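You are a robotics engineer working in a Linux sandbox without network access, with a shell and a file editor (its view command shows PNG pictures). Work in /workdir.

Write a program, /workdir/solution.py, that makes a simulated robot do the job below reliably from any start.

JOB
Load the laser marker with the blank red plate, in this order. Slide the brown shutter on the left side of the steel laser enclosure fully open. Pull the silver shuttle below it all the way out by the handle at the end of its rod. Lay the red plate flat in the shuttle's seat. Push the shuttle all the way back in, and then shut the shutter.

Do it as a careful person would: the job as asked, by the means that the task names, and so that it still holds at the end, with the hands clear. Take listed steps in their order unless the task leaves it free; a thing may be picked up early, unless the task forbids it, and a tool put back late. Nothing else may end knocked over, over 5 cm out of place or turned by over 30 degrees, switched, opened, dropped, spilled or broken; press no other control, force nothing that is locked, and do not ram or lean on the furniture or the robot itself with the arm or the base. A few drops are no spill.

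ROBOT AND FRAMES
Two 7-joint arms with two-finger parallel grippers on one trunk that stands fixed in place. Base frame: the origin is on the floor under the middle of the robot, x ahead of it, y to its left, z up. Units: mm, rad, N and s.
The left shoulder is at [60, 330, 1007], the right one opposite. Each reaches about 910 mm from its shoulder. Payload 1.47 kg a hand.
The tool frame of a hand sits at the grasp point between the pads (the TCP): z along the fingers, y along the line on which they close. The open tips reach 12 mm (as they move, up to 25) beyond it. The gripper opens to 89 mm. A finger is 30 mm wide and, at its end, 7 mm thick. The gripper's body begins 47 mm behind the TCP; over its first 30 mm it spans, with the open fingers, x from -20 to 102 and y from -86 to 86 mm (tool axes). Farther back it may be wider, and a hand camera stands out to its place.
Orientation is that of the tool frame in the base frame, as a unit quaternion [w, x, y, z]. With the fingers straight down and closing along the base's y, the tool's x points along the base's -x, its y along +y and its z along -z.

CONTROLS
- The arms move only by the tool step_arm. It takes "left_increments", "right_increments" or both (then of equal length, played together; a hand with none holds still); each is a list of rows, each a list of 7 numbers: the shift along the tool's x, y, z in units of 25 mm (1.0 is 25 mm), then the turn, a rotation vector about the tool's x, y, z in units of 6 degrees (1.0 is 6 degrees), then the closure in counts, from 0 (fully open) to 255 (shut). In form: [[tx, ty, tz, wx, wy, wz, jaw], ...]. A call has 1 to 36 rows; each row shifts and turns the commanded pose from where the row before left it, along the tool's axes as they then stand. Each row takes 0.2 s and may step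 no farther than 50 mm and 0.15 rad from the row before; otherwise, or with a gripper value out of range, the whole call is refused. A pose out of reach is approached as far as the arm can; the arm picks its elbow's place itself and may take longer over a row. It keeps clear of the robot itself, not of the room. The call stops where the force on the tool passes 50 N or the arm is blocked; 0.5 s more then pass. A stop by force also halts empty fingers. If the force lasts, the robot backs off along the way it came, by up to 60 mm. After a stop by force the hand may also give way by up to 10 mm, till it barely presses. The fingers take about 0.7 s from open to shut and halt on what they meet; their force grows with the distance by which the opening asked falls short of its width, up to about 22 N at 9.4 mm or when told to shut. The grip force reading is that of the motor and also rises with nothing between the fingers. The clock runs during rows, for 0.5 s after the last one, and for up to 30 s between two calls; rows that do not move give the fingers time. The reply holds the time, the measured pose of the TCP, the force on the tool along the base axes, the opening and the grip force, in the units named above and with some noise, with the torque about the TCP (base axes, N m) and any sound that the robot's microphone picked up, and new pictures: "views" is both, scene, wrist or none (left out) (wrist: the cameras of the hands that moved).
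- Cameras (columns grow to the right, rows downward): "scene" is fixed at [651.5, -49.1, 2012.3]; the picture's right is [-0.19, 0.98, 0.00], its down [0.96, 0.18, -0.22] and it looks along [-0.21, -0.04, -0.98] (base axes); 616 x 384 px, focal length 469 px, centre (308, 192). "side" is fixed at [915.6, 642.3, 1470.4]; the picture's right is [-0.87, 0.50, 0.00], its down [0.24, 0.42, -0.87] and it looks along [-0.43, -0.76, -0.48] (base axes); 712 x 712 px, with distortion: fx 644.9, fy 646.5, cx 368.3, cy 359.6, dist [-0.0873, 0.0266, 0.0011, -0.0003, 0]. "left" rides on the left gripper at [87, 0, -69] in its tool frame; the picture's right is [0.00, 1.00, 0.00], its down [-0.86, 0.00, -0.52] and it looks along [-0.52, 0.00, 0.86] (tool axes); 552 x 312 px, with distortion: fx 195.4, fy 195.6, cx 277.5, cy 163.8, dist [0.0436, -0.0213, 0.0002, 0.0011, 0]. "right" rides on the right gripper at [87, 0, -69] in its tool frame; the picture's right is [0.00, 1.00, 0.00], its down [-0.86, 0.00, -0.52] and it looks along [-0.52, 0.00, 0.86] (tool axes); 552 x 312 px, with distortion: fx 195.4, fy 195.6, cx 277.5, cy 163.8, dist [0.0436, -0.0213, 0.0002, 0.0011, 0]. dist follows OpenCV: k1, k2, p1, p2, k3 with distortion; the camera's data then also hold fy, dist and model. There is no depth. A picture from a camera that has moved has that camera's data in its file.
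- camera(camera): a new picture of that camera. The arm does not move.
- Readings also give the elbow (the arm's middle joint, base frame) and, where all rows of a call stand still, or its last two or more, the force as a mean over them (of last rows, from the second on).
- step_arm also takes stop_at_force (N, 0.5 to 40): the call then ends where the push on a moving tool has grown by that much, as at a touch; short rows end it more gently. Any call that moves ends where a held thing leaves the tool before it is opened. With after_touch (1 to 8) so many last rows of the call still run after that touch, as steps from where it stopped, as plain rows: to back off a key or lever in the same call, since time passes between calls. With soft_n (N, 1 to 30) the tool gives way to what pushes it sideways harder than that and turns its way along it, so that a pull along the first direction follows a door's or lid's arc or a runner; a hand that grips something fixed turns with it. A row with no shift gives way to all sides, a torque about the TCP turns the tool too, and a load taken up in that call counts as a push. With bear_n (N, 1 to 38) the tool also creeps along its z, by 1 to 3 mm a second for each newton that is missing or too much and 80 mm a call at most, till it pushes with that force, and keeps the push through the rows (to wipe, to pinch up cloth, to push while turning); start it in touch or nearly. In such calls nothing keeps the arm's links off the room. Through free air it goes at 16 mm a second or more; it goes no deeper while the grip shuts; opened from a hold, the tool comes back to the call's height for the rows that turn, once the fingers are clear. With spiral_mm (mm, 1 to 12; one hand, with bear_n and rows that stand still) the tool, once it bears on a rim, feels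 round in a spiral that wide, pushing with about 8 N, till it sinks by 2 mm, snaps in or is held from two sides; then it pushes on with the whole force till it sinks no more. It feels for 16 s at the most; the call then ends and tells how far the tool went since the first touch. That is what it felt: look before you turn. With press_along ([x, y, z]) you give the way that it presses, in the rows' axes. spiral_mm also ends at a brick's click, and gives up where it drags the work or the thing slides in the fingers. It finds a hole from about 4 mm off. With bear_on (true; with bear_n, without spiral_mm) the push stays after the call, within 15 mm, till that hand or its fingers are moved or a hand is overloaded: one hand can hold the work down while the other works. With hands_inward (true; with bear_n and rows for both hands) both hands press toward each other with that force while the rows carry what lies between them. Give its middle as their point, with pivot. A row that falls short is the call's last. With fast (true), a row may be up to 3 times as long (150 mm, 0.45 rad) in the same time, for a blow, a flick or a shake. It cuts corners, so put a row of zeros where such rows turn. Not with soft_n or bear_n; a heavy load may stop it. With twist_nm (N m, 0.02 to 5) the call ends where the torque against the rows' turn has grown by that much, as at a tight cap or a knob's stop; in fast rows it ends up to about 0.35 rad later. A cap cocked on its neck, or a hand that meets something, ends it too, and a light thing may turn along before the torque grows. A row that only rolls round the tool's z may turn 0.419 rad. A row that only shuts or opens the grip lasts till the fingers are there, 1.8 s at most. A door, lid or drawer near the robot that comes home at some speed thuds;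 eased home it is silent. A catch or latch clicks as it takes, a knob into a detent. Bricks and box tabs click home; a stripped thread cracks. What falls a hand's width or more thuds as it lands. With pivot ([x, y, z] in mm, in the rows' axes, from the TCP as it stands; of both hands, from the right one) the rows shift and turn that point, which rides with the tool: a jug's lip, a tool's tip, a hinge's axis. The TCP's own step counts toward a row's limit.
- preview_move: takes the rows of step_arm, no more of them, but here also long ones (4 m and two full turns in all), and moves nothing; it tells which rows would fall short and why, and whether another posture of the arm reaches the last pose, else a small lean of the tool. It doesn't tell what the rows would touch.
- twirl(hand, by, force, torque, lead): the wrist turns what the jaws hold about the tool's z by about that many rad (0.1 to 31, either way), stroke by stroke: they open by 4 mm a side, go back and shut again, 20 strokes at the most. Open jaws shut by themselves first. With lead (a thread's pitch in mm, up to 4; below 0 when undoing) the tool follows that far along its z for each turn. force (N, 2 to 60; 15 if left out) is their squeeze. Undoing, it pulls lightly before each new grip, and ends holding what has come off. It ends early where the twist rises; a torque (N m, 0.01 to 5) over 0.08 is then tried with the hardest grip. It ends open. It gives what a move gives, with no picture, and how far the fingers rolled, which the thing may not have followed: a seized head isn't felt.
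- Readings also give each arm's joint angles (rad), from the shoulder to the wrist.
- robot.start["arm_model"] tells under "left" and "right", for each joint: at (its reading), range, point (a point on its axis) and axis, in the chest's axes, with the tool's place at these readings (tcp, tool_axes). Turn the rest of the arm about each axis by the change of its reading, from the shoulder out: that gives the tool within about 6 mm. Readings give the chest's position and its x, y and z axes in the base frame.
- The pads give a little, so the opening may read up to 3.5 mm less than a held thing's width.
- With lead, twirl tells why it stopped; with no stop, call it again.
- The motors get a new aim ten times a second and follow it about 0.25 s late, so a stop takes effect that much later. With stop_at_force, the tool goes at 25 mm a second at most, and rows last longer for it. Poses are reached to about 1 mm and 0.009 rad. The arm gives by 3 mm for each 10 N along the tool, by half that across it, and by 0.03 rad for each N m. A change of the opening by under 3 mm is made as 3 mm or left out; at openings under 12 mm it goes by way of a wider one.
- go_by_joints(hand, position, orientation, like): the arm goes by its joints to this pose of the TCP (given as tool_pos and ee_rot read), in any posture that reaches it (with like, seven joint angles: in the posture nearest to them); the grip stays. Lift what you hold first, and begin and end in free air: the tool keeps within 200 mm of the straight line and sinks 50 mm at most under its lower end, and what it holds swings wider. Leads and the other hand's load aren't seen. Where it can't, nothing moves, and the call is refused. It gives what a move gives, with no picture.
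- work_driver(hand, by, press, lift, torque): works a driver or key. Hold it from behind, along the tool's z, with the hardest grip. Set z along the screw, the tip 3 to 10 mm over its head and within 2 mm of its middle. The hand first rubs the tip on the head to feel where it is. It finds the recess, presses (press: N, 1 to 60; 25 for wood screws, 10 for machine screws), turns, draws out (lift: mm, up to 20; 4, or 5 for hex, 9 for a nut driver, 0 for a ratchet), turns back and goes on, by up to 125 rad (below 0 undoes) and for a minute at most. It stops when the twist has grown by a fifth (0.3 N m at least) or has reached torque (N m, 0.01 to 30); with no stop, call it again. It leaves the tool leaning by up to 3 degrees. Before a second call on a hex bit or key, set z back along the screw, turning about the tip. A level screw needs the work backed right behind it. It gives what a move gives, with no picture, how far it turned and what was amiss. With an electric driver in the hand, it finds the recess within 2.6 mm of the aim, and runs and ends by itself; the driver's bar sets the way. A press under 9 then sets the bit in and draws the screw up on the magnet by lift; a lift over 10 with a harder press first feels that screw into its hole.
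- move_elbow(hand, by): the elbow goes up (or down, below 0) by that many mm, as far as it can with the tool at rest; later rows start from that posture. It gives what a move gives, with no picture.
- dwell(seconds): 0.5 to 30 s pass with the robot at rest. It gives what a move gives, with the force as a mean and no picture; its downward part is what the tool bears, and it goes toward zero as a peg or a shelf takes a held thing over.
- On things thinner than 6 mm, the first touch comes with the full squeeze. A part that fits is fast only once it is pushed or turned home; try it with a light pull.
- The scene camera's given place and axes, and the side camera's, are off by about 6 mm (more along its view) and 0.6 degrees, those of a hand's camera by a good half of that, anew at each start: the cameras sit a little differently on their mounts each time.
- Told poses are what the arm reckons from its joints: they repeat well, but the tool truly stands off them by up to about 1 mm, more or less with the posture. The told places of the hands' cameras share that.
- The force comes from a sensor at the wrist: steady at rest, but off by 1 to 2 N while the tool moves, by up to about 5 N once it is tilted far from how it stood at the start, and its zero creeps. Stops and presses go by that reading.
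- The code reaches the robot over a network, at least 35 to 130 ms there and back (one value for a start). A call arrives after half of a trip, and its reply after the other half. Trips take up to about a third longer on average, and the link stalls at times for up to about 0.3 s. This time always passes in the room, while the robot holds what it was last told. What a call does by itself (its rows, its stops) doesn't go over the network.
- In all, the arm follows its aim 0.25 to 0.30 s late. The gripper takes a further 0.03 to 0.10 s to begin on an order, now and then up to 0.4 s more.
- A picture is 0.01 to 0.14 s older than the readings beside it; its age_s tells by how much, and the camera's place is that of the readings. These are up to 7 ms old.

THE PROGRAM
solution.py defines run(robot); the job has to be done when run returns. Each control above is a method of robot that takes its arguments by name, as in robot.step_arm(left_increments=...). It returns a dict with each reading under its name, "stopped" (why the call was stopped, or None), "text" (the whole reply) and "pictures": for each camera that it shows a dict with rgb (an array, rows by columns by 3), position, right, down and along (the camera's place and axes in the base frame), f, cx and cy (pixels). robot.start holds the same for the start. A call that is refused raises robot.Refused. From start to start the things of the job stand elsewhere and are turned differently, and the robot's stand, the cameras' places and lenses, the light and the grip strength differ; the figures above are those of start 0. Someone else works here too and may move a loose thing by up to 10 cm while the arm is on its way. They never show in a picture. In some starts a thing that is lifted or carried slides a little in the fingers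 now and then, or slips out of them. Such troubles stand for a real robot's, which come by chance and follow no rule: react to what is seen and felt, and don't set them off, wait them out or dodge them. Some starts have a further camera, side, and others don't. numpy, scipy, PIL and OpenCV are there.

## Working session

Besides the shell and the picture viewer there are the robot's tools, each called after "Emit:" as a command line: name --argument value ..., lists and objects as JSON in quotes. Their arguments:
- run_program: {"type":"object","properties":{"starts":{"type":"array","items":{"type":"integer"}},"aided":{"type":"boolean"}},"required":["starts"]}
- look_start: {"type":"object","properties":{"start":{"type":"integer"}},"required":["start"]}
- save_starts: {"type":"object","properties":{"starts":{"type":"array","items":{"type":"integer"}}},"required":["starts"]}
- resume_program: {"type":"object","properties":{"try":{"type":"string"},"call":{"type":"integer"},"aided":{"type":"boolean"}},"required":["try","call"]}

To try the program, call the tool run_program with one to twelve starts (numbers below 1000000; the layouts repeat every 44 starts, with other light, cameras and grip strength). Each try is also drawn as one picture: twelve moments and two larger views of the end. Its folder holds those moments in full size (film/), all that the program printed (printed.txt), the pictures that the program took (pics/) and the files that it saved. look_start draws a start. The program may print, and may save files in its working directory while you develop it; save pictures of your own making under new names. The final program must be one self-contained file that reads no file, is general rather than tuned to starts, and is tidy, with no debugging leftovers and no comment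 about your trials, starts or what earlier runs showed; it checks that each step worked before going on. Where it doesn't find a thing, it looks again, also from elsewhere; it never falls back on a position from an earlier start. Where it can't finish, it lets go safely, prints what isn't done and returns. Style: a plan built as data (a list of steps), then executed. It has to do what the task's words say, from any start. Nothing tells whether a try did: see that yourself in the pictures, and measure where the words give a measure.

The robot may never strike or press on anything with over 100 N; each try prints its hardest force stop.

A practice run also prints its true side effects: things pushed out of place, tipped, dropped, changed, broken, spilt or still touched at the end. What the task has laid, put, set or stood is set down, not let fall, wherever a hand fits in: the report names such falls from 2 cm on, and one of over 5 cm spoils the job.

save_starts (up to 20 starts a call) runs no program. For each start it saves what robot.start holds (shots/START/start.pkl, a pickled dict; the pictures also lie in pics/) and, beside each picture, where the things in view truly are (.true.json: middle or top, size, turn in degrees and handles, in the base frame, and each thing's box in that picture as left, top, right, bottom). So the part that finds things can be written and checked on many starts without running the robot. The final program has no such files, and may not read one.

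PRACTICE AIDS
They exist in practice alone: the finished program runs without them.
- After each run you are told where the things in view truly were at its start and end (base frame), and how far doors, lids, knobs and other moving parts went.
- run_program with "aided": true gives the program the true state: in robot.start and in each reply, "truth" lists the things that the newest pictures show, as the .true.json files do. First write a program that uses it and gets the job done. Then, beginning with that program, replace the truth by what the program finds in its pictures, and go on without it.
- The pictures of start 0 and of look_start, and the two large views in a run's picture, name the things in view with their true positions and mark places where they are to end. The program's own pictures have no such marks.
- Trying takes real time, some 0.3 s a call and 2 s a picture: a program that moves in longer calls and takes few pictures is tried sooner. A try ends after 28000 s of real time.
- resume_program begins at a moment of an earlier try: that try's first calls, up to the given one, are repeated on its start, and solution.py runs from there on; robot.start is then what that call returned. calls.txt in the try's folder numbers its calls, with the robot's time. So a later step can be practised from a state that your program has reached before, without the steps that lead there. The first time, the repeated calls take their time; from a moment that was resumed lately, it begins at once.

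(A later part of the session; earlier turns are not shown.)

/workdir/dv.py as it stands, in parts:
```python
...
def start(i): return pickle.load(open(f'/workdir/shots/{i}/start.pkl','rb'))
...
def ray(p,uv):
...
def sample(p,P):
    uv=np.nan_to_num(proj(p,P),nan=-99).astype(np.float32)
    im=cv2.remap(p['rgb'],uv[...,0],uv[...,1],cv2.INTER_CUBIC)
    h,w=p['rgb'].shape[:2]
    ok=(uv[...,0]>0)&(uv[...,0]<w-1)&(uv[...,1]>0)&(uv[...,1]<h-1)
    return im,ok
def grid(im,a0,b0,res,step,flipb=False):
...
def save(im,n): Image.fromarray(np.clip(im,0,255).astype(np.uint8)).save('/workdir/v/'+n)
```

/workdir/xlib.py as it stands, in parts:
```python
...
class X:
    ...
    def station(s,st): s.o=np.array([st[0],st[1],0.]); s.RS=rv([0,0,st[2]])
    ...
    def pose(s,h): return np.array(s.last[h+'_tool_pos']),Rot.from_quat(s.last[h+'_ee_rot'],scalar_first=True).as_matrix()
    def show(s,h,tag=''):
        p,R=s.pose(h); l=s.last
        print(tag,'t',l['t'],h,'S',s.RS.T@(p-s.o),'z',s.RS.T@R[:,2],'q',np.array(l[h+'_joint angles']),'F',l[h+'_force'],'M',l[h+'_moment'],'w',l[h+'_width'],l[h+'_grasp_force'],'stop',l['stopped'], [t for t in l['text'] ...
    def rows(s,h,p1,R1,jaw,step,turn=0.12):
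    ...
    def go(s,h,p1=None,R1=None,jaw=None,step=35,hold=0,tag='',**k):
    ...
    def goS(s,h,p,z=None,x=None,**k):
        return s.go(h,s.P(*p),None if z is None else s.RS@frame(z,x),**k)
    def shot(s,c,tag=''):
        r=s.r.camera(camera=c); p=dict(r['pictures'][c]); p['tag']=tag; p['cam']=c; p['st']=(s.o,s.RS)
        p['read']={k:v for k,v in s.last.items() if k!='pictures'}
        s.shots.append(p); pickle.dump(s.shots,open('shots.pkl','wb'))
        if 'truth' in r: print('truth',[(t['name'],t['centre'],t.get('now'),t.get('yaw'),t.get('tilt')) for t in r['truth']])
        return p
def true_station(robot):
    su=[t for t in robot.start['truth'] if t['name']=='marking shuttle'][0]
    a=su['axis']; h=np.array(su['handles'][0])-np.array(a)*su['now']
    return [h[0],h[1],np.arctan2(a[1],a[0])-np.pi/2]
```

Emit:
run_program --starts '[2]' --aided true

```text
start 2: the program ran to its end; ended at 37 s after 36 calls; force stops 0; side effects: none; picture: runs/004_start2/film.png
truly, at the start (base frame, mm): laser shutter middle [614.0, -331.0, 999.0], slid to -0.0 (shut 0.0, open 100.0); marking shuttle middle [611.0, -384.0, 948.0], slid to 0.0 (shut 0.0, open 150.0); blank plate middle [520.0, -105.0, 901.0], turned 173.0 degrees; blank plate middle [610.0, 159.0, 901.0], turned -90.0 degrees; electric screwdriver middle [875.0, -19.0, 1102.0], turned -90.0 degrees
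truly, at the end (base frame, mm): laser shutter middle [614.0, -331.0, 999.0], slid to -0.0 (shut 0.0, open 100.0); marking shuttle middle [611.0, -384.0, 948.0], slid to 0.0 (shut 0.0, open 150.0); blank plate middle [520.0, -105.0, 901.0], turned 173.0 degrees; electric screwdriver middle [875.0, -19.0, 1102.0], turned -90.0 degrees
truly, parts that move: laser shutter slides from 0 (shut) to 100 (open) mm: -0 at the start, -0 to -0 on the way, -0 at the end; marking shuttle slides from 0 (shut) to 150 (open) mm: 0 at the start, 0 to 0 on the way, 0 at the end
ne, None), ('blank plate', [520.0, -105.0, 901.0], None, 173.0, 0), ('electric screwdriver', [875.0, -19.0, 1102.0], None, -90.0, 0)]
truth [('laser shutter', [614.0, -331.0, 999.0], -0.0, None, None), ('marking shuttle', [611.0, -384.0, 948.0], 0.0, None, None), ('blank plate', [520.0, -105.0, 901.0], None, 173.0, 0), ('electric screwdriver', [875.0, -19.0, 1102.0], None, -90.0, 0)]
jaw 0 err [ 0.2 -0.2 -0.1] 0.000 t 25.7 right S [ -60.1  -30.6 1039.4] z [ 0.71 -0.71  0.  ] q [ 0.52  0.01  0.09  2.4  -1.7   1.46  0.84] F [2.2, 0.8, 1.0] M [0.12, 0.07, -0.31] w 88.8 0.1 stop None ["right joints allow a turn about the tool's z of: [2.094, -3.84]"]
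jaw 40 err [0. 0. 0.] 0.000 t 27.3 right S [ -60.1  -30.6 1039.4] z [ 0.71 -0.71  0.  ] q [ 0.52  0.01  0.09  2.4  -1.7   1.46  0.84] F [2.3, 0.8, 1.0] M [0.11, 0.06, -0.32] w 74.7 0.1 stop None ["right joints allow a turn about the tool's z of: [2.094, -3.84]"]
jaw 80 err [0. 0. 0.] 0.000 t 28.9 right S [ -60.1  -30.6 1039.4] z [ 0.71 -0.71  0.  ] q [ 0.52  0.01  0.09  2.4  -1.7   1.46  0.84] F [2.3, 0.9, 1.1] M [0.12, 0.08, -0.33] w 60.7 0.0 stop None ["right joints allow a turn about the tool's z of: [2.094, -3.84]"]
jaw 120 err [0. 0. 0.] 0.000 t 30.5 right S [ -60.1  -30.6 1039.4] z [ 0.71 -0.71  0.  ] q [ 0.52  0.01  0.09  2.4  -1.7   1.46  0.84] F [2.3, 0.8, 1.0] M [0.11, 0.07, -0.32] w 46.6 0.2 stop None ["right joints allow a turn about the tool's z of: [2.094, -3.84]"]
jaw 160 err [0. 0. 0.] 0.000 t 32.0 right S [ -60.1  -30.6 1039.4] z [ 0.71 -0.71  0.  ] q [ 0.52  0.01  0.09  2.4  -1.7   1.46  0.84] F [2.3, 0.9, 1.1] M [0.12, 0.08, -0.33] w 32.9 0.1 stop None ["right joints allow a turn about the tool's z of: [2.094, -3.84]"]
jaw 200 err [0. 0. 0.] 0.000 t 33.6 right S [ -60.1  -30.6 1039.4] z [ 0.71 -0.71  0.  ] q [ 0.52  0.01  0.09  2.4  -1.7   1.46  0.84] F [2.3, 0.8, 1.1] M [0.13, 0.08, -0.31] w 18.9 0.0 stop None ["right joints allow a turn about the tool's z of: [2.094, -3.84]"]
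jaw 230 err [0. 0. 0.] 0.000 t 35.2 right S [ -60.1  -30.6 1039.4] z [ 0.71 -0.71  0.  ] q [ 0.52  0.01  0.09  2.4  -1.7   1.46  0.84] F [2.3, 0.8, 1.1] M [0.12, 0.07, -0.32] w 9.6 0.1 stop None ["right joints allow a turn about the tool's z of: [2.094, -3.84]"]
jaw 255 err [0. 0. 0.] 0.000 t 36.8 right S [ -60.1  -30.6 1039.4] z [ 0.71 -0.71  0.  ] q [ 0.52  0.01  0.09  2.4  -1.7   1.46  0.84] F [2.2, 0.8, 1.1] M [0.13, 0.08, -0.31] w 0.0 22.8 stop None ["right joints allow a turn about the tool's z of: [2.094, -3.84]"]
```

```bash
cd /workdir; ls runs/004_start2 runs/004_start2/*/ | head -70; grep -v '^truth' runs/004_start2/printed.txt | cut -c1-230 | head -16; cat runs/004_start2/calls.txt | head -5
cat > vs.py <<'E'
import sys,pickle,numpy as np,cv2
from PIL import Image
run=sys.argv[1]; k=float(sys.argv[2]); n=int(sys.argv[3]); ids=[int(a) for a in sys.argv[4:]]
import glob
sh=pickle.load(open(glob.glob(f'/workdir/runs/{run}*/shots.pkl')[0],'rb'))
if not ids: ids=range(len(sh))
ims=[]
for i in ids:
    im=cv2.resize(sh[i]['rgb'],None,fx=k,fy=k,interpolation=cv2.INTER_CUBIC); cv2.putText(im,f"{i} {sh[i].get('tag','')}",(5,20),0,0.6,(255,0,255),2); ims.append(im)
H=max(i.shape[0] for i in ims);W=max(i.shape[1] for i in ims)
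ims=[np.pad(i,((0,H-i.shape[0]),(0,W-i.shape[1]),(0,0))) for i in ims]
while len(ims)%n: ims.append(ims[0]*0)
Image.fromarray(np.vstack([np.hstack(ims[k:k+n]) for k in range(0,len(ims),n)])).save('/workdir/v/a.png')
E
python3 vs.py 004 1.6 2 1 2 3 4 6 7
```

```text
runs/004_start2:
calls.txt
film
film.png
pics
printed.txt
shots.pkl
solution.py

runs/004_start2/film/:
00_0s.png
01_4s.png
02_4s.png
03_9s.png
04_14s.png
05_20s.png
06_20s.png
07_24s.png
08_30s.png
09_37s.png
10_37s.png
11_37s.png

runs/004_start2/pics/:
000_left.json
000_left.png
000_right.json
000_right.png
000_scene.json
000_scene.png
000_side.json
000_side.png
002_scene.json
002_scene.png
005_right.json
005_right.png
008_right.json
008_right.png
010_right.json
010_right.png
012_right.json
012_right.png
014_right.json
014_right.png
017_right.json
017_right.png
019_right.json
019_right.png
021_right.json
021_right.png
024_right.json
024_right.png
026_right.json
026_right.png
027_side.json
027_side.png
029_right.json
029_right.png
030_side.json
030_side.png
031_scene.json
031_scene.png
[{'name': 'laser shutter', 'centre': [614.0, -331.0, 999.0], 'handles': [[622.0, -307.0, 1027.0]], 'moves': 'slides', 'axis': [0.0, 0.0, 1.0], 'now': -0.0, 'shut_open': [0.0, 100.0]}, {'name': 'marking shuttle', 'centre': [611.0, 
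 err [-0.2  0.3  0.2] 0.004 t 3.6 left S [-361.2  691.3 1300.2] z [ 0. -0. -1.] q [ 0.99 -0.76 -0.48  1.4  -0.48  2.38 -2.88] F [0.1, -0.3, -0.1] M [0.03, 0.02, 0.0] w 88.8 0.1 stop None ["left joints allow a turn about the tool's
 err [0.2 1.3 0. ] 0.007 t 5.7 right S [-249.8  151.3 1250. ] z [-0.   -0.01 -1.  ] q [ 0.85 -0.12 -0.15  1.33 -0.02  1.94 -1.66] F [-0.1, 0.2, 0.1] M [-0.01, -0.02, 0.0] w 88.8 0.1 stop None ["right joints allow a turn about the 
 err [ 0.3  0.1 -0.1] 0.009 t 7.7 right S [ -79.7  100.1 1199.9] z [ 0.    0.01 -1.  ] q [ 0.62  0.26 -0.32  1.04  0.09  1.85 -1.25] F [-0.4, -0.1, 0.0] M [0.01, -0.09, 0.01] w 88.8 0.1 stop None ["right joints allow a turn about 
 err [-0.7 -0.3  0.5] 0.001 t 8.9 right S [  -0.7   59.7 1150.5] z [ 0.    0.01 -1.  ] q [ 0.45  0.47 -0.34  0.9   0.16  1.79 -1.39] F [-0.1, 0.1, 1.0] M [-0.01, -0.03, 0.0] w 88.8 0.1 stop None ["right joints allow a turn about t
 err [-0.1  0.9 -0.9] 0.002 t 10.1 right S [  -0.1   20.9 1059.1] z [-0.    0.01 -1.  ] q [ 0.52  0.32 -0.41  1.4   0.13  1.45 -1.46] F [-0.1, 0.3, 0.2] M [-0.04, -0.03, 0.01] w 88.8 0.1 stop None ["right joints allow a turn about
 err [ 0.1 -0.1 -0.3] 0.002 t 11.3 right S [ -49.9   19.9 1039.7] z [ 0.    0.01 -1.  ] q [ 0.58  0.12 -0.39  1.7   0.05  1.33 -1.4 ] F [0.1, 0.1, 0.2] M [-0.02, 0.0, 0.0] w 88.8 0.0 stop None ["right joints allow a turn about the
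 err [ 0.5 -0.4  0.5] 0.002 t 12.6 right S [  50.5   19.6 1040.5] z [-0.    0.01 -1.  ] q [ 0.42  0.53 -0.37  1.15  0.19  1.5  -1.5 ] F [0.3, 0.3, 0.1] M [-0.05, 0.01, 0.0] w 88.8 0.0 stop None ["right joints allow a turn about th
 err [-0.7  0.2  0.2] 0.002 t 14.4 right S [  -0.7   40.2 1040.2] z [ 0.   -0.5  -0.87] q [ 0.78  0.52 -0.5   1.26 -0.26  1.59 -1.25] F [0.6, 0.0, -0.6] M [-0.05, 0.07, -0.05] w 88.8 0.0 stop None ["right joints allow a turn about
 err [-0.6 -0.1 -0.2] 0.003 t 15.8 right S [  -0.6   -0.1 1079.8] z [-0.   -0.71 -0.71] q [ 0.82  0.56 -0.56  1.19 -0.46  1.71 -1.28] F [0.7, 0.2, -0.4] M [-0.08, 0.06, -0.09] w 88.8 0.0 stop None ["right joints allow a turn about
 err [0.2 0.2 0. ] 0.008 t 18.0 right S [ -99.8   60.2 1080. ] z [ 0.01 -0.   -1.  ] q [ 0.8  -0.02 -0.47  1.74 -0.01  1.42 -1.24] F [-0.2, -0.1, 0.2] M [0.02, -0.05, 0.0] w 88.8 0.1 stop None ["right joints allow a turn about the
 err [ 0.1  0.  -0.6] 0.013 t 20.3 right S [ -79.9   20.  1079.4] z [ 0.67 -0.28 -0.68] q [ 0.65 -0.37 -0.21  2.33 -0.97  0.81 -0.23] F [0.6, 0.5, 0.7] M [-0.01, 0.11, -0.09] w 88.8 0.1 stop None ["right joints allow a turn about 
 err [0.2 0.1 1. ] 0.008 t 22.6 right S [ -79.8    0.1 1051. ] z [ 0.71 -0.71  0.01] q [ 0.58  0.    0.14  2.38 -1.62  1.53  0.81] F [2.5, 0.9, 0.9] M [0.13, 0.06, -0.34] w 88.8 0.0 stop None ["right joints allow a turn about the 
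 err [-0.3 -0.4 -0.5] 0.004 t 23.7 right S [ -60.3  -30.4 1039.5] z [ 0.71 -0.71  0.  ] q [ 0.52  0.01  0.09  2.4  -1.7   1.46  0.84] F [2.2, 0.9, 1.1] M [0.12, 0.08, -0.32] w 47.4 0.0 stop None ["right joints allow a turn about t
jaw 0 err [ 0.2 -0.2 -0.1] 0.000 t 25.7 right S [ -60.1  -30.6 1039.4] z [ 0.71 -0.71  0.  ] q [ 0.52  0.01  0.09  2.4  -1.7   1.46  0.84] F [2.2, 0.8, 1.0] M [0.12, 0.07, -0.31] w 88.8 0.1 stop None ["right joints allow a turn ab
jaw 40 err [0. 0. 0.] 0.000 t 27.3 right S [ -60.1  -30.6 1039.4] z [ 0.71 -0.71  0.  ] q [ 0.52  0.01  0.09  2.4  -1.7   1.46  0.84] F [2.3, 0.8, 1.0] M [0.11, 0.06, -0.32] w 74.7 0.1 stop None ["right joints allow a turn about t
1 3.6 s step_arm
2 3.7 s camera
3 5.7 s step_arm
4 7.7 s step_arm
5 7.7 s camera
```

View /workdir/v/a.png

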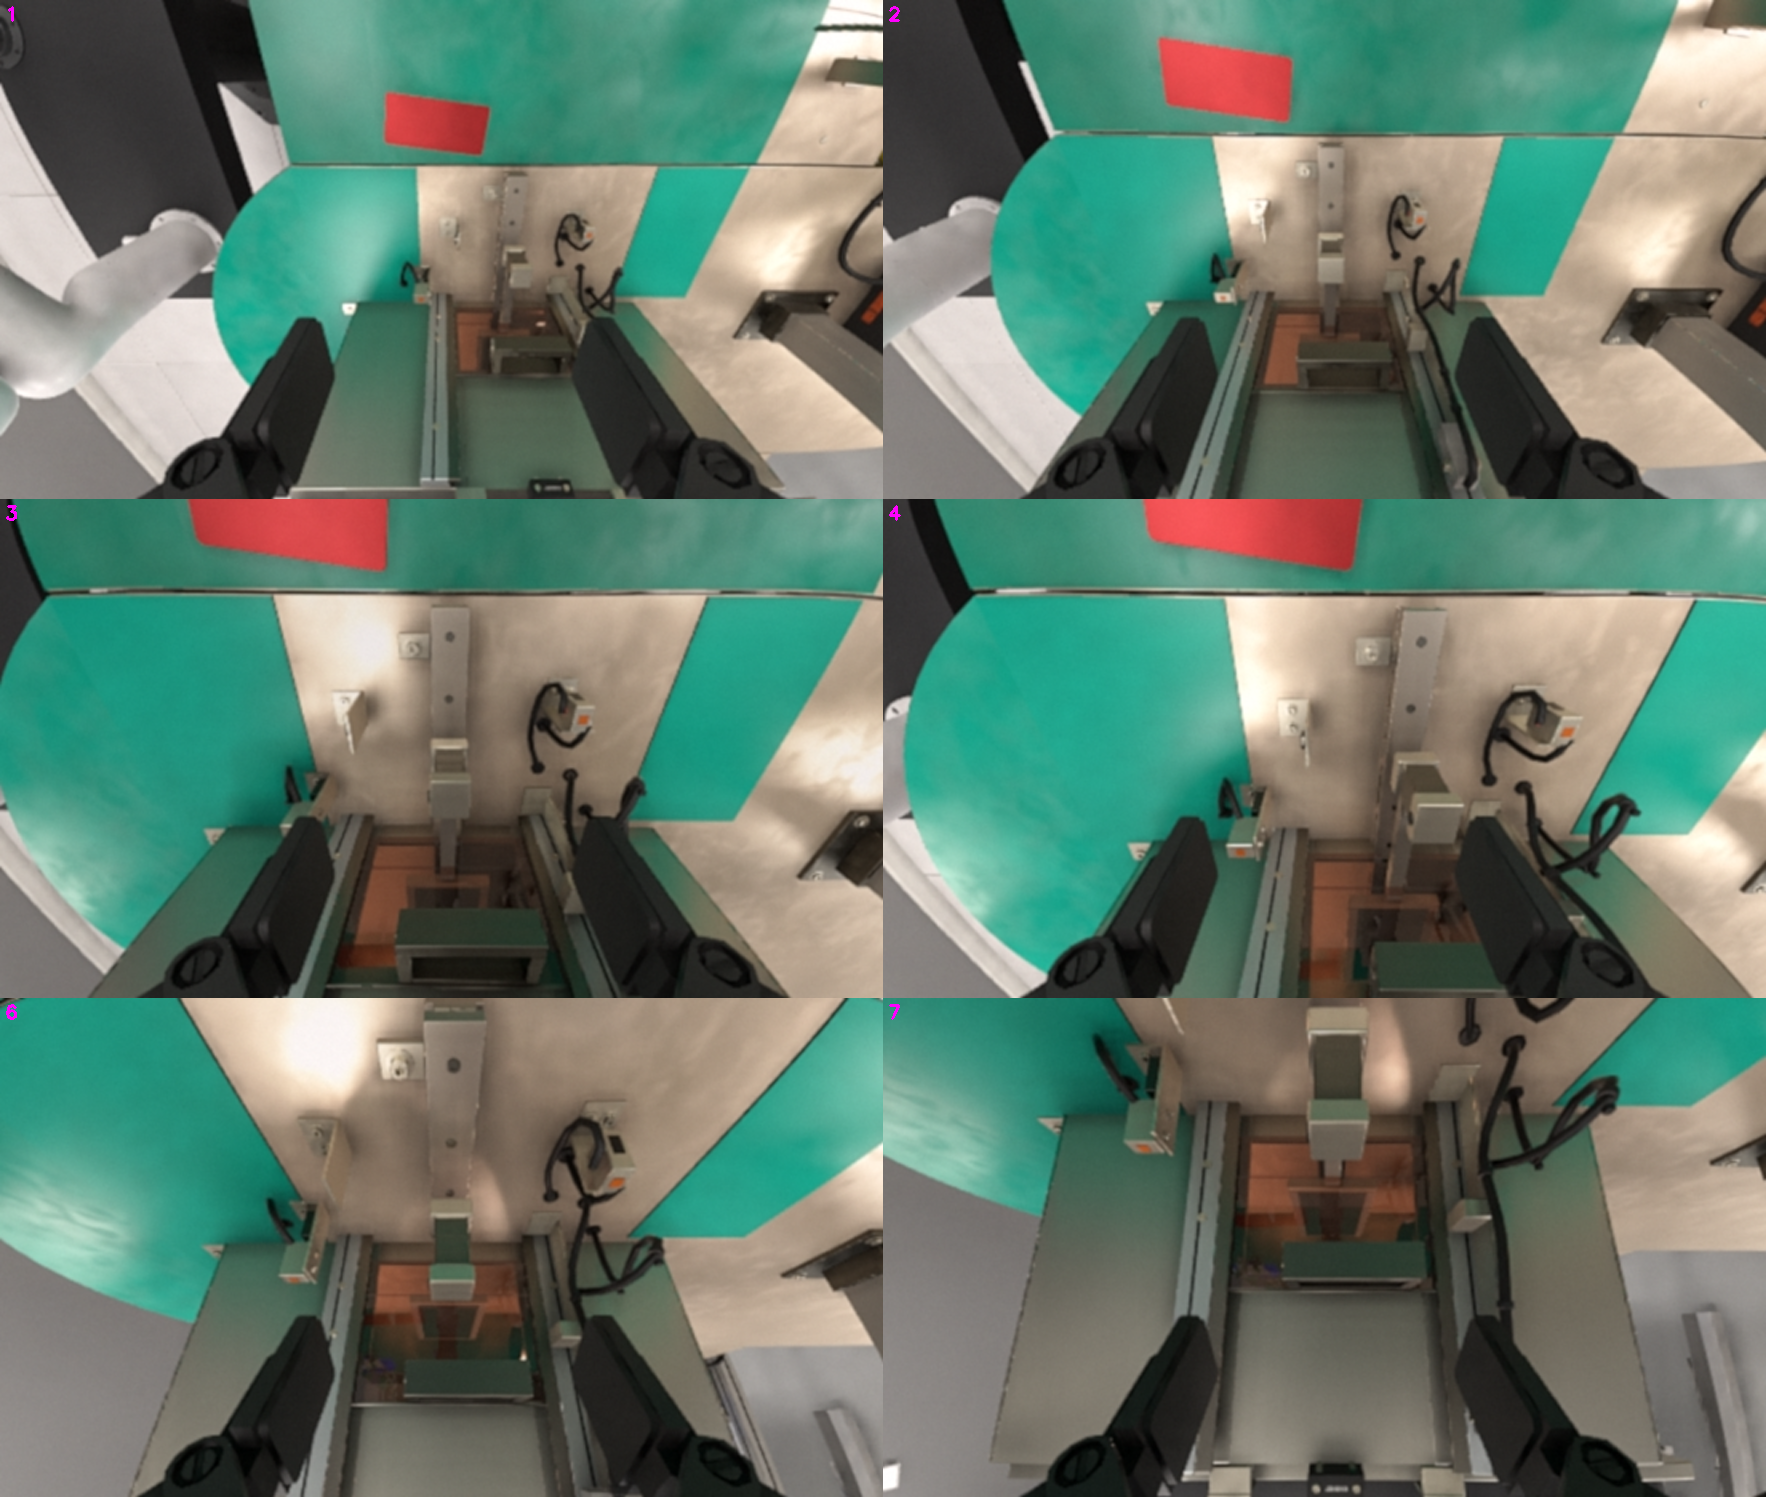

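```bash
cd /workdir; python3 vs.py 004 1.25 2 11 13 12 14
```

```text
(no output)
```

View /workdir/v/a.png

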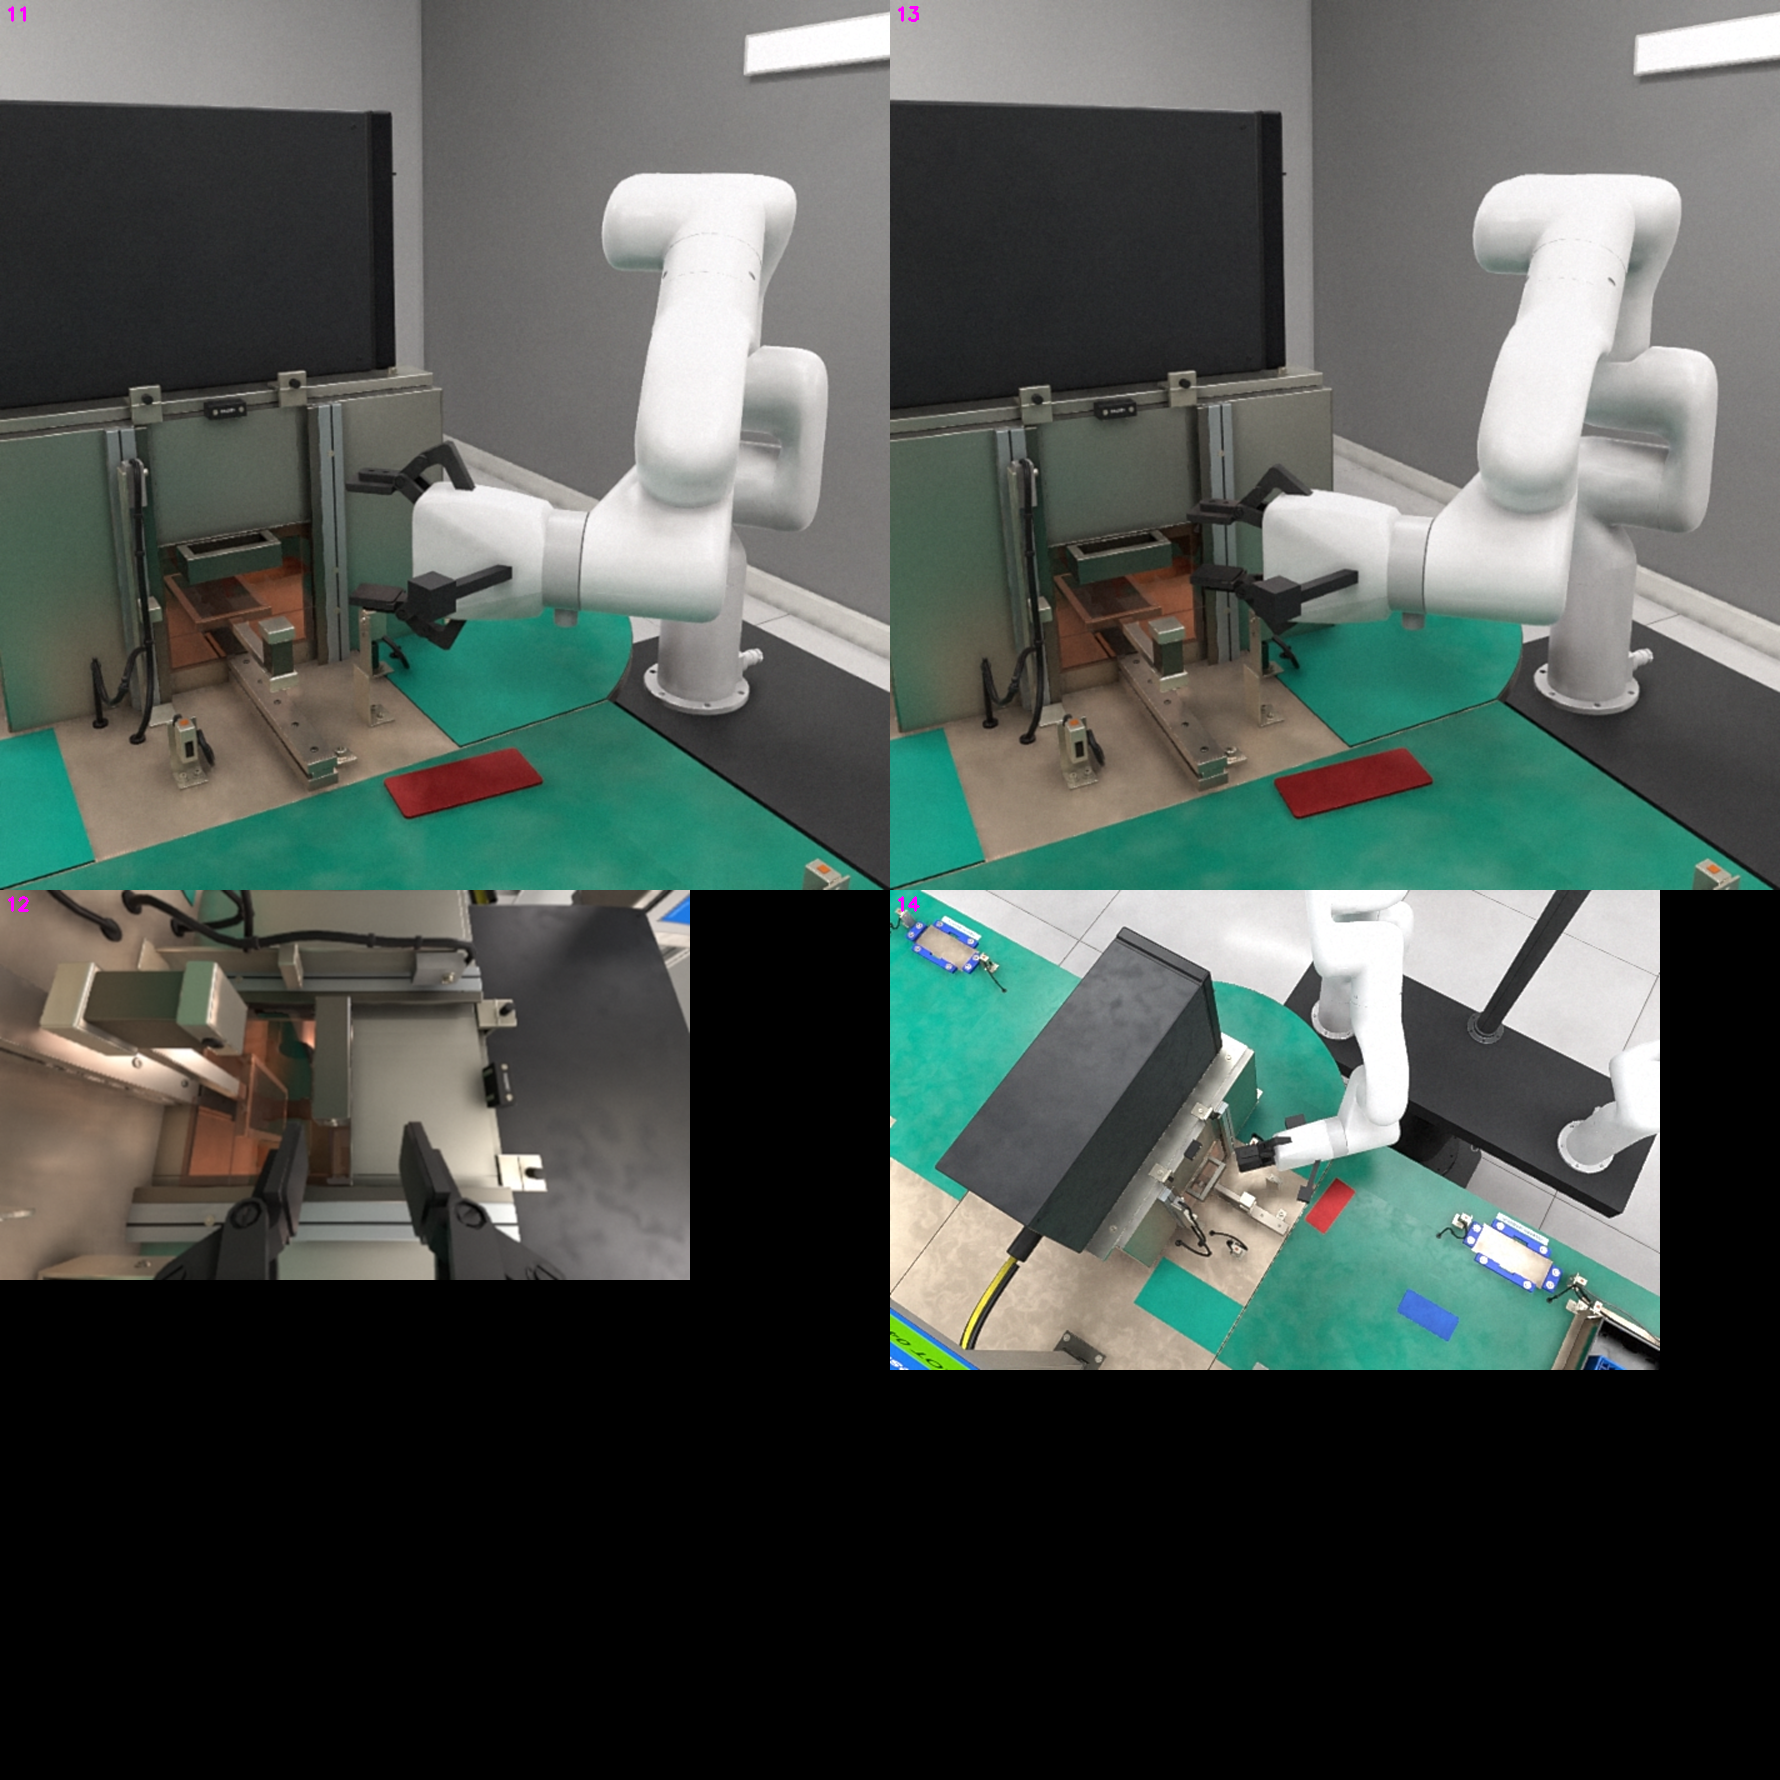

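```bash
cd /workdir; cat > ba.py <<'E'
from dv import *
from scipy.spatial.transform import Rotation as Rot
from scipy.optimize import least_squares
def load(run):
    return pickle.load(open(glob.glob(f'/workdir/runs/{run}*/shots.pkl')[0],'rb'))
def toS(p,he=None):
    o,RS=p['st']; q=dict(p)
    M=np.stack([p['right'],p['down'],p['along']],1); pos=np.array(p['position'],float)
    if he is not None:
        pos=pos+M@he[:3]; M=M@Rot.from_rotvec(he[3:6]).as_matrix()
    M=RS.T@M; q['position']=RS.T@(pos-o); q['right'],q['down'],q['along']=M.T
    return q
def tri(ps,uvs):
    A=np.zeros((3,3));b=np.zeros(3)
    for p,uv in zip(ps,uvs):
        d=ray(p,uv);d/=np.linalg.norm(d);M=np.eye(3)-np.outer(d,d);A+=M;b+=M@p['position']
    return np.linalg.solve(A,b)
def calib(sh):
    sift=cv2.SIFT_create(contrastThreshold=0.015); F=[]
    for p in sh:
        g=cv2.resize(cv2.cvtColor(p['rgb'],cv2.COLOR_RGB2GRAY),None,fx=2,fy=2,interpolation=cv2.INTER_CUBIC)
        k,d=sift.detectAndCompute(g,None); F.append(((np.array([a.pt for a in k])+0.5-0.25)/2-0.5,d))
    M=[]
    for i in range(len(sh)):
        for j in range(i):
            if np.linalg.norm(sh[i]['position']-sh[j]['position'])<25: continue
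            m=[a for a,b in cv2.BFMatcher().knnMatch(F[i][1],F[j][1],k=2) if a.distance<0.75*b.distance]
            if m: M.append((i,j,F[i][0][[a.queryIdx for a in m]],F[j][0][[a.trainIdx for a in m]]))
    def res(he):
        P=[toS(p,he) for p in sh]; out=[]
        for i,j,a,b in M:
            da=ray(P[i],a);db=ray(P[j],b);da/=np.linalg.norm(da,axis=1)[:,None];db/=np.linalg.norm(db,axis=1)[:,None]
            t=P[j]['position']-P[i]['position']; na=np.cross(t,da);nb=np.cross(t,db)
            out.append((na*db).sum(1)/np.sqrt((na**2).sum(1)+(nb**2).sum(1))*195)
        return np.concatenate(out+[he[:3]/3*0.3,he[3:]/0.006*0.3])
    r=least_squares(res,np.zeros(6),loss='cauchy',f_scale=0.4,x_scale=[1,1,1,.005,.005,.005])
    print('he',r.x.round(4),'n',len(r.fun),'inl',(abs(r.fun)<0.7).sum(),'med',np.median(abs(r.fun)),np.median(abs(res(np.zeros(6)))))
    return r.x
def ortho(P,axis,val,a,b,res,step=10,g=True):
    if axis=='z':
        A,B=np.meshgrid(np.arange(a[0],a[1],res),np.arange(b[0],b[1],res)); W=np.stack([A,B,0*A+val],-1); flip=False;b0=b[0]
    else:
        A,B=np.meshgrid(np.arange(a[0],a[1],res),np.arange(b[1],b[0],-res)); flip=True;b0=b[1]
        W=np.stack([A,0*A+val,B],-1) if axis=='y' else np.stack([0*A+val,A,B],-1)
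    im,ok=sample(P,W); im=(255*(im/255.)**0.75).astype(np.uint8)
    return grid(im,a[0],b0,res,step,flip) if g else im
E
python3 - <<'E' 2>/dev/null
from ba import *
sh=load('004'); w=[p for p in sh if p['cam']=='right']
he=calib(w); np.save('he004.npy',he)
P=[toS(p,he) if p['cam']=='right' else toS(p) for p in sh]
r1=[ortho(P[i],'y',-62,(-50,70),(1000,1055),0.2) for i in (3,7,10)]
r2=[ortho(P[i],'z',1037,(-50,70),(-105,-50),0.2) for i in (2,3,8)]
r3=[ortho(P[i],'y',10,(-30,30),(935,1010),0.2) for i in (4,6,7,12)]+[ortho(P[i],'z',997,(-30,30),(-40,35),0.2) for i in (4,5)]
save(np.vstack([np.hstack(r1),np.hstack(r2),np.hstack(r3)]),'a.png')
E
```

```text
he [-3.1791e+00  1.3367e+00  6.8570e-01 -4.5000e-03  2.4000e-03  1.7000e-03] n 2966 inl 1069 med 5.889579465057944 6.1617805196275075
```

View /workdir/v/a.png

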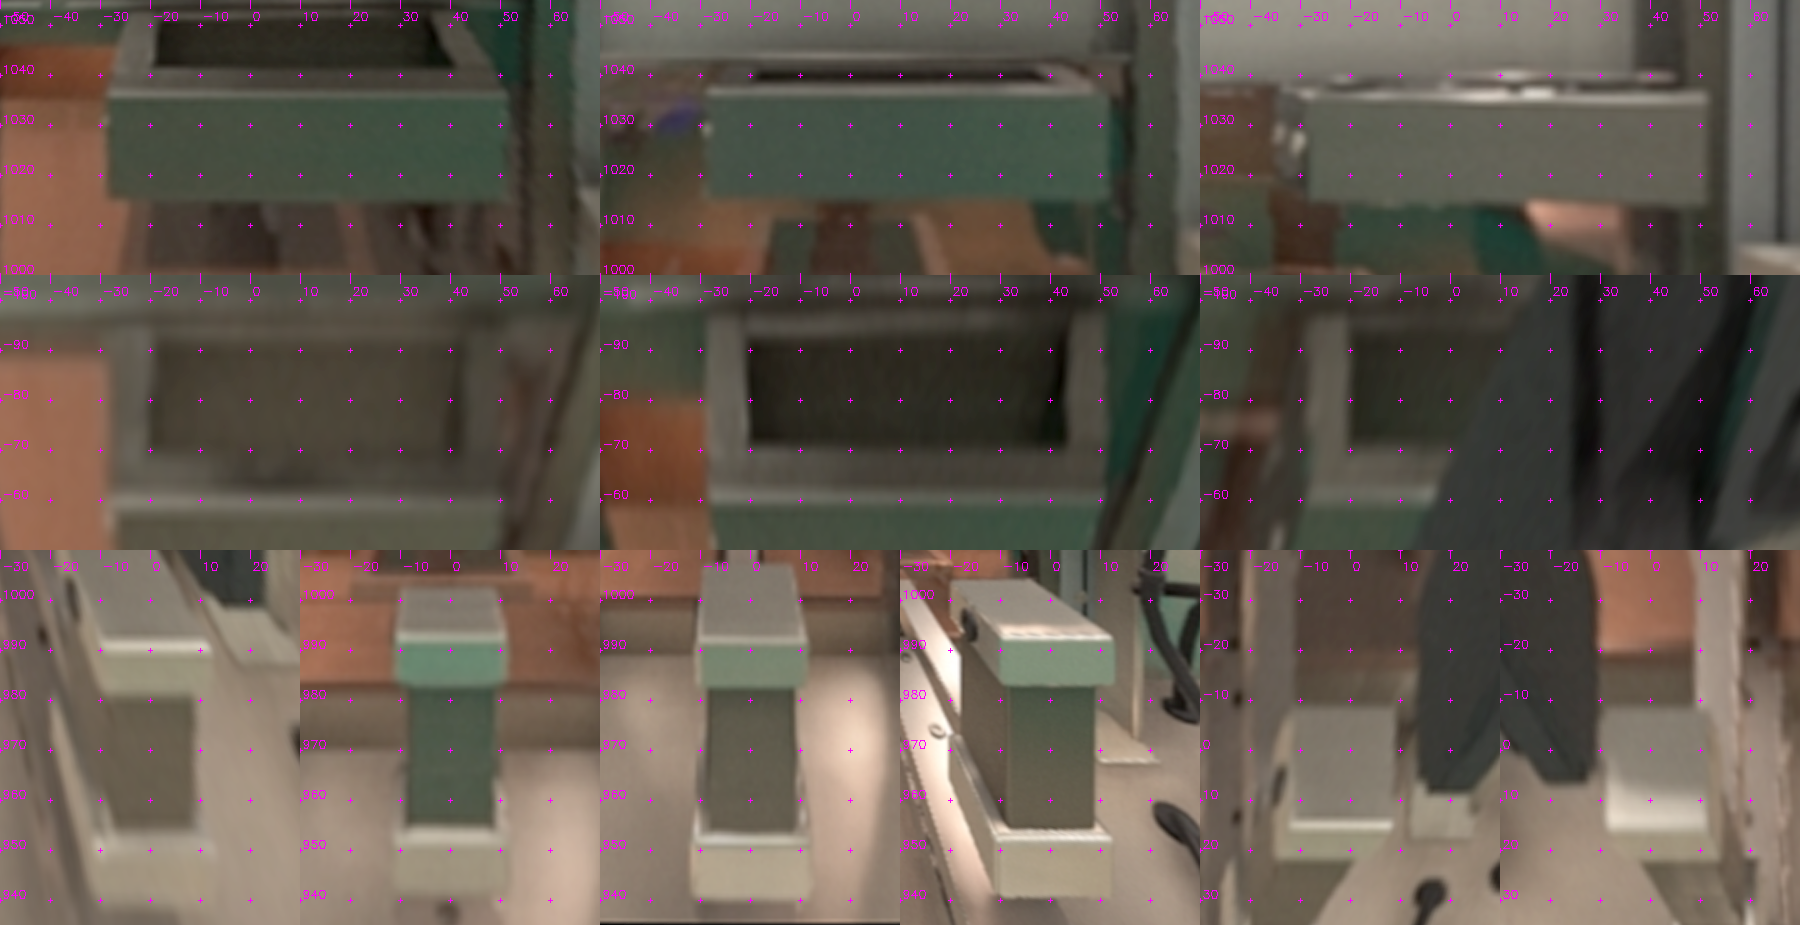

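```bash
cd /workdir; python3 - <<'E' 2>/dev/null
from dv import *
from scipy.spatial.transform import Rotation as Rot
S=[start(i) for i in range(44)]
res=0.6
X,Z=np.meshgrid(np.arange(-140,140,res),np.arange(-380,40,res))
outs=[]
L=[]
for i in range(44):
    s=S[i]
    for h in ('left','right'):
        R=Rot.from_quat(s[h+'_ee_rot'],scalar_first=True).as_matrix(); p=np.array(s[h+'_tool_pos'])
        c=s['pictures']['side']; d=R.T@(c['position']-p)
        im,ok=sample(c,np.stack([X,0*X,Z],-1)@R.T+p)
        if ok.mean()>0.8: L.append((abs(d[0])/abs(d[1]),np.linalg.norm(d),i,h,im))
L.sort(key=lambda a:a[0]+a[1]/3000)
for a in L[:4]: print(a[:4]); outs.append(grid((255*(a[4]/255.)**0.7).astype(np.uint8),-140,-380,res,20))
save(np.hstack(outs),'a.png')
E
```

```text
(np.float64(0.36625015164381897), np.float64(909.6944871768762), 31, 'left')
(np.float64(0.29968904949995795), np.float64(1261.1526394532902), 31, 'right')
(np.float64(0.5151994163424125), np.float64(955.6775292953162), 42, 'left')
(np.float64(0.5338943684410878), np.float64(931.3596297886224), 9, 'left')
```

View /workdir/v/a.png

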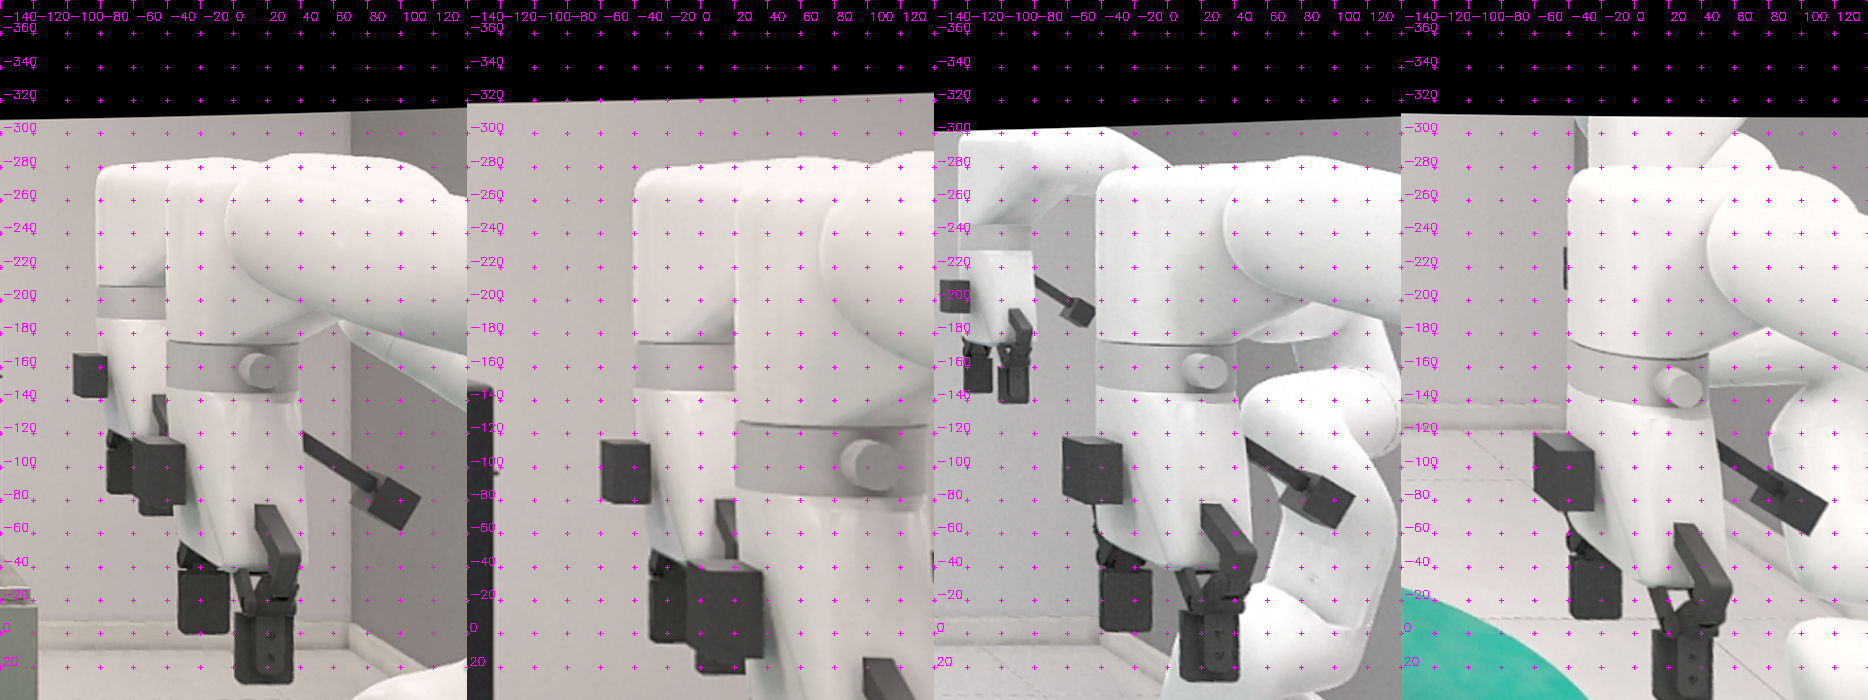

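```bash
cd /workdir; sed -i "s/if not t.startswith(('left_','right_','t:','chest'))/if not t.startswith(('left','right','t:','chest'))/" xlib.py; cat > e2.py <<'E'
def run(robot):
    x=X(robot); x.station(true_station(robot))
    x.go('left',np.array([250,450,1300.]),views='none')
    h='right'
    x.goS(h,(-250,150,1250),(0,0,-1),(-1,1,0))
    x.goS(h,(-100,60,1080),(0,0,-1),(0,1,0))
    a=np.radians(40); z=np.array([np.cos(a),-np.sin(a),0]); G=np.array([-14,-61,1026.])
    x.goS(h,G-z*60+[0,0,15],z,(1,1,0),jaw=120)
    x.goS(h,G-z*50,z,(1,1,0))
    x.goS(h,G,z,(1,1,0),step=10,stop_at_force=6); x.shot(h)
    x.go(h,jaw=255,hold=4,tag='grip'); x.shot(h); x.shot('side')
    for k in (3,10,30,50,70,85,92,96,99,102):
        r=x.goS(h,G+[0,0,k],z,(1,1,0),step=5,stop_at_force=25,hold=3,tag='up %d'%k)
        if k==50:
            x.go(h,jaw=170,hold=5,tag='loose'); x.shot(h); x.go(h,jaw=255,hold=4,tag='grip')
        if r['stopped']: break
    x.shot('side')
    x.go(h,jaw=120,hold=5,tag='open'); x.shot(h)
    p,R=x.pose(h); x.go(h,p-R[:,2]*60); x.shot(h); x.shot('side')
    x.goS(h,(-60,50,1090),(0,-0.26,-0.97),(0,1,0))
    x.goS(h,(0,15,1040),(0,-0.26,-0.97),(0,1,0)); x.shot(h)
    x.goS(h,(0,2,985),(0,-0.26,-0.97),(0,1,0),step=10,stop_at_force=6); x.shot(h);x.shot('side')
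    x.go(h,jaw=255,hold=4,tag='grip')
    for k in (3,10,30,80,130,142,146,149,152):
        r=x.goS(h,(0,2+k,985),(0,-0.26,-0.97),(0,1,0),step=5,stop_at_force=25,hold=3,tag='out %d'%k)
        if r['stopped']: break
    x.go(h,jaw=120,hold=5,tag='open'); x.shot(h)
    x.goS(h,(0,160,1050)); x.shot(h); x.shot('side'); x.shot('scene')
    x.goS(h,(0,60,1080),(0,0,-1),(0,1,0),jaw=0); x.shot(h)
    x.goS(h,(0,10,1020),(0,0,-1),(0,1,0)); x.shot(h)
    x.goS(h,(0,0,990),(0,0,-1),(0,1,0)); x.shot(h);x.shot('side')
    x.goS(h,(0,10,1020),(0,0,-1),(0,1,0))
    x.goS(h,(-50,20,1020),(0,0,-1),(0,1,0)); x.shot(h)
    x.goS(h,(-20,40,1040),(0,0,-1),(-1,1,0)); x.shot(h)
    x.goS(h,(0,40,1040),(0,0,-1),(1,1,0)); x.shot(h)
    x.goS(h,(0,20,1020),(0,-0.5,-0.87),(0,1,0)); x.shot(h)
E
cat xlib.py e2.py > solution.py
```

```text
(no output)
```

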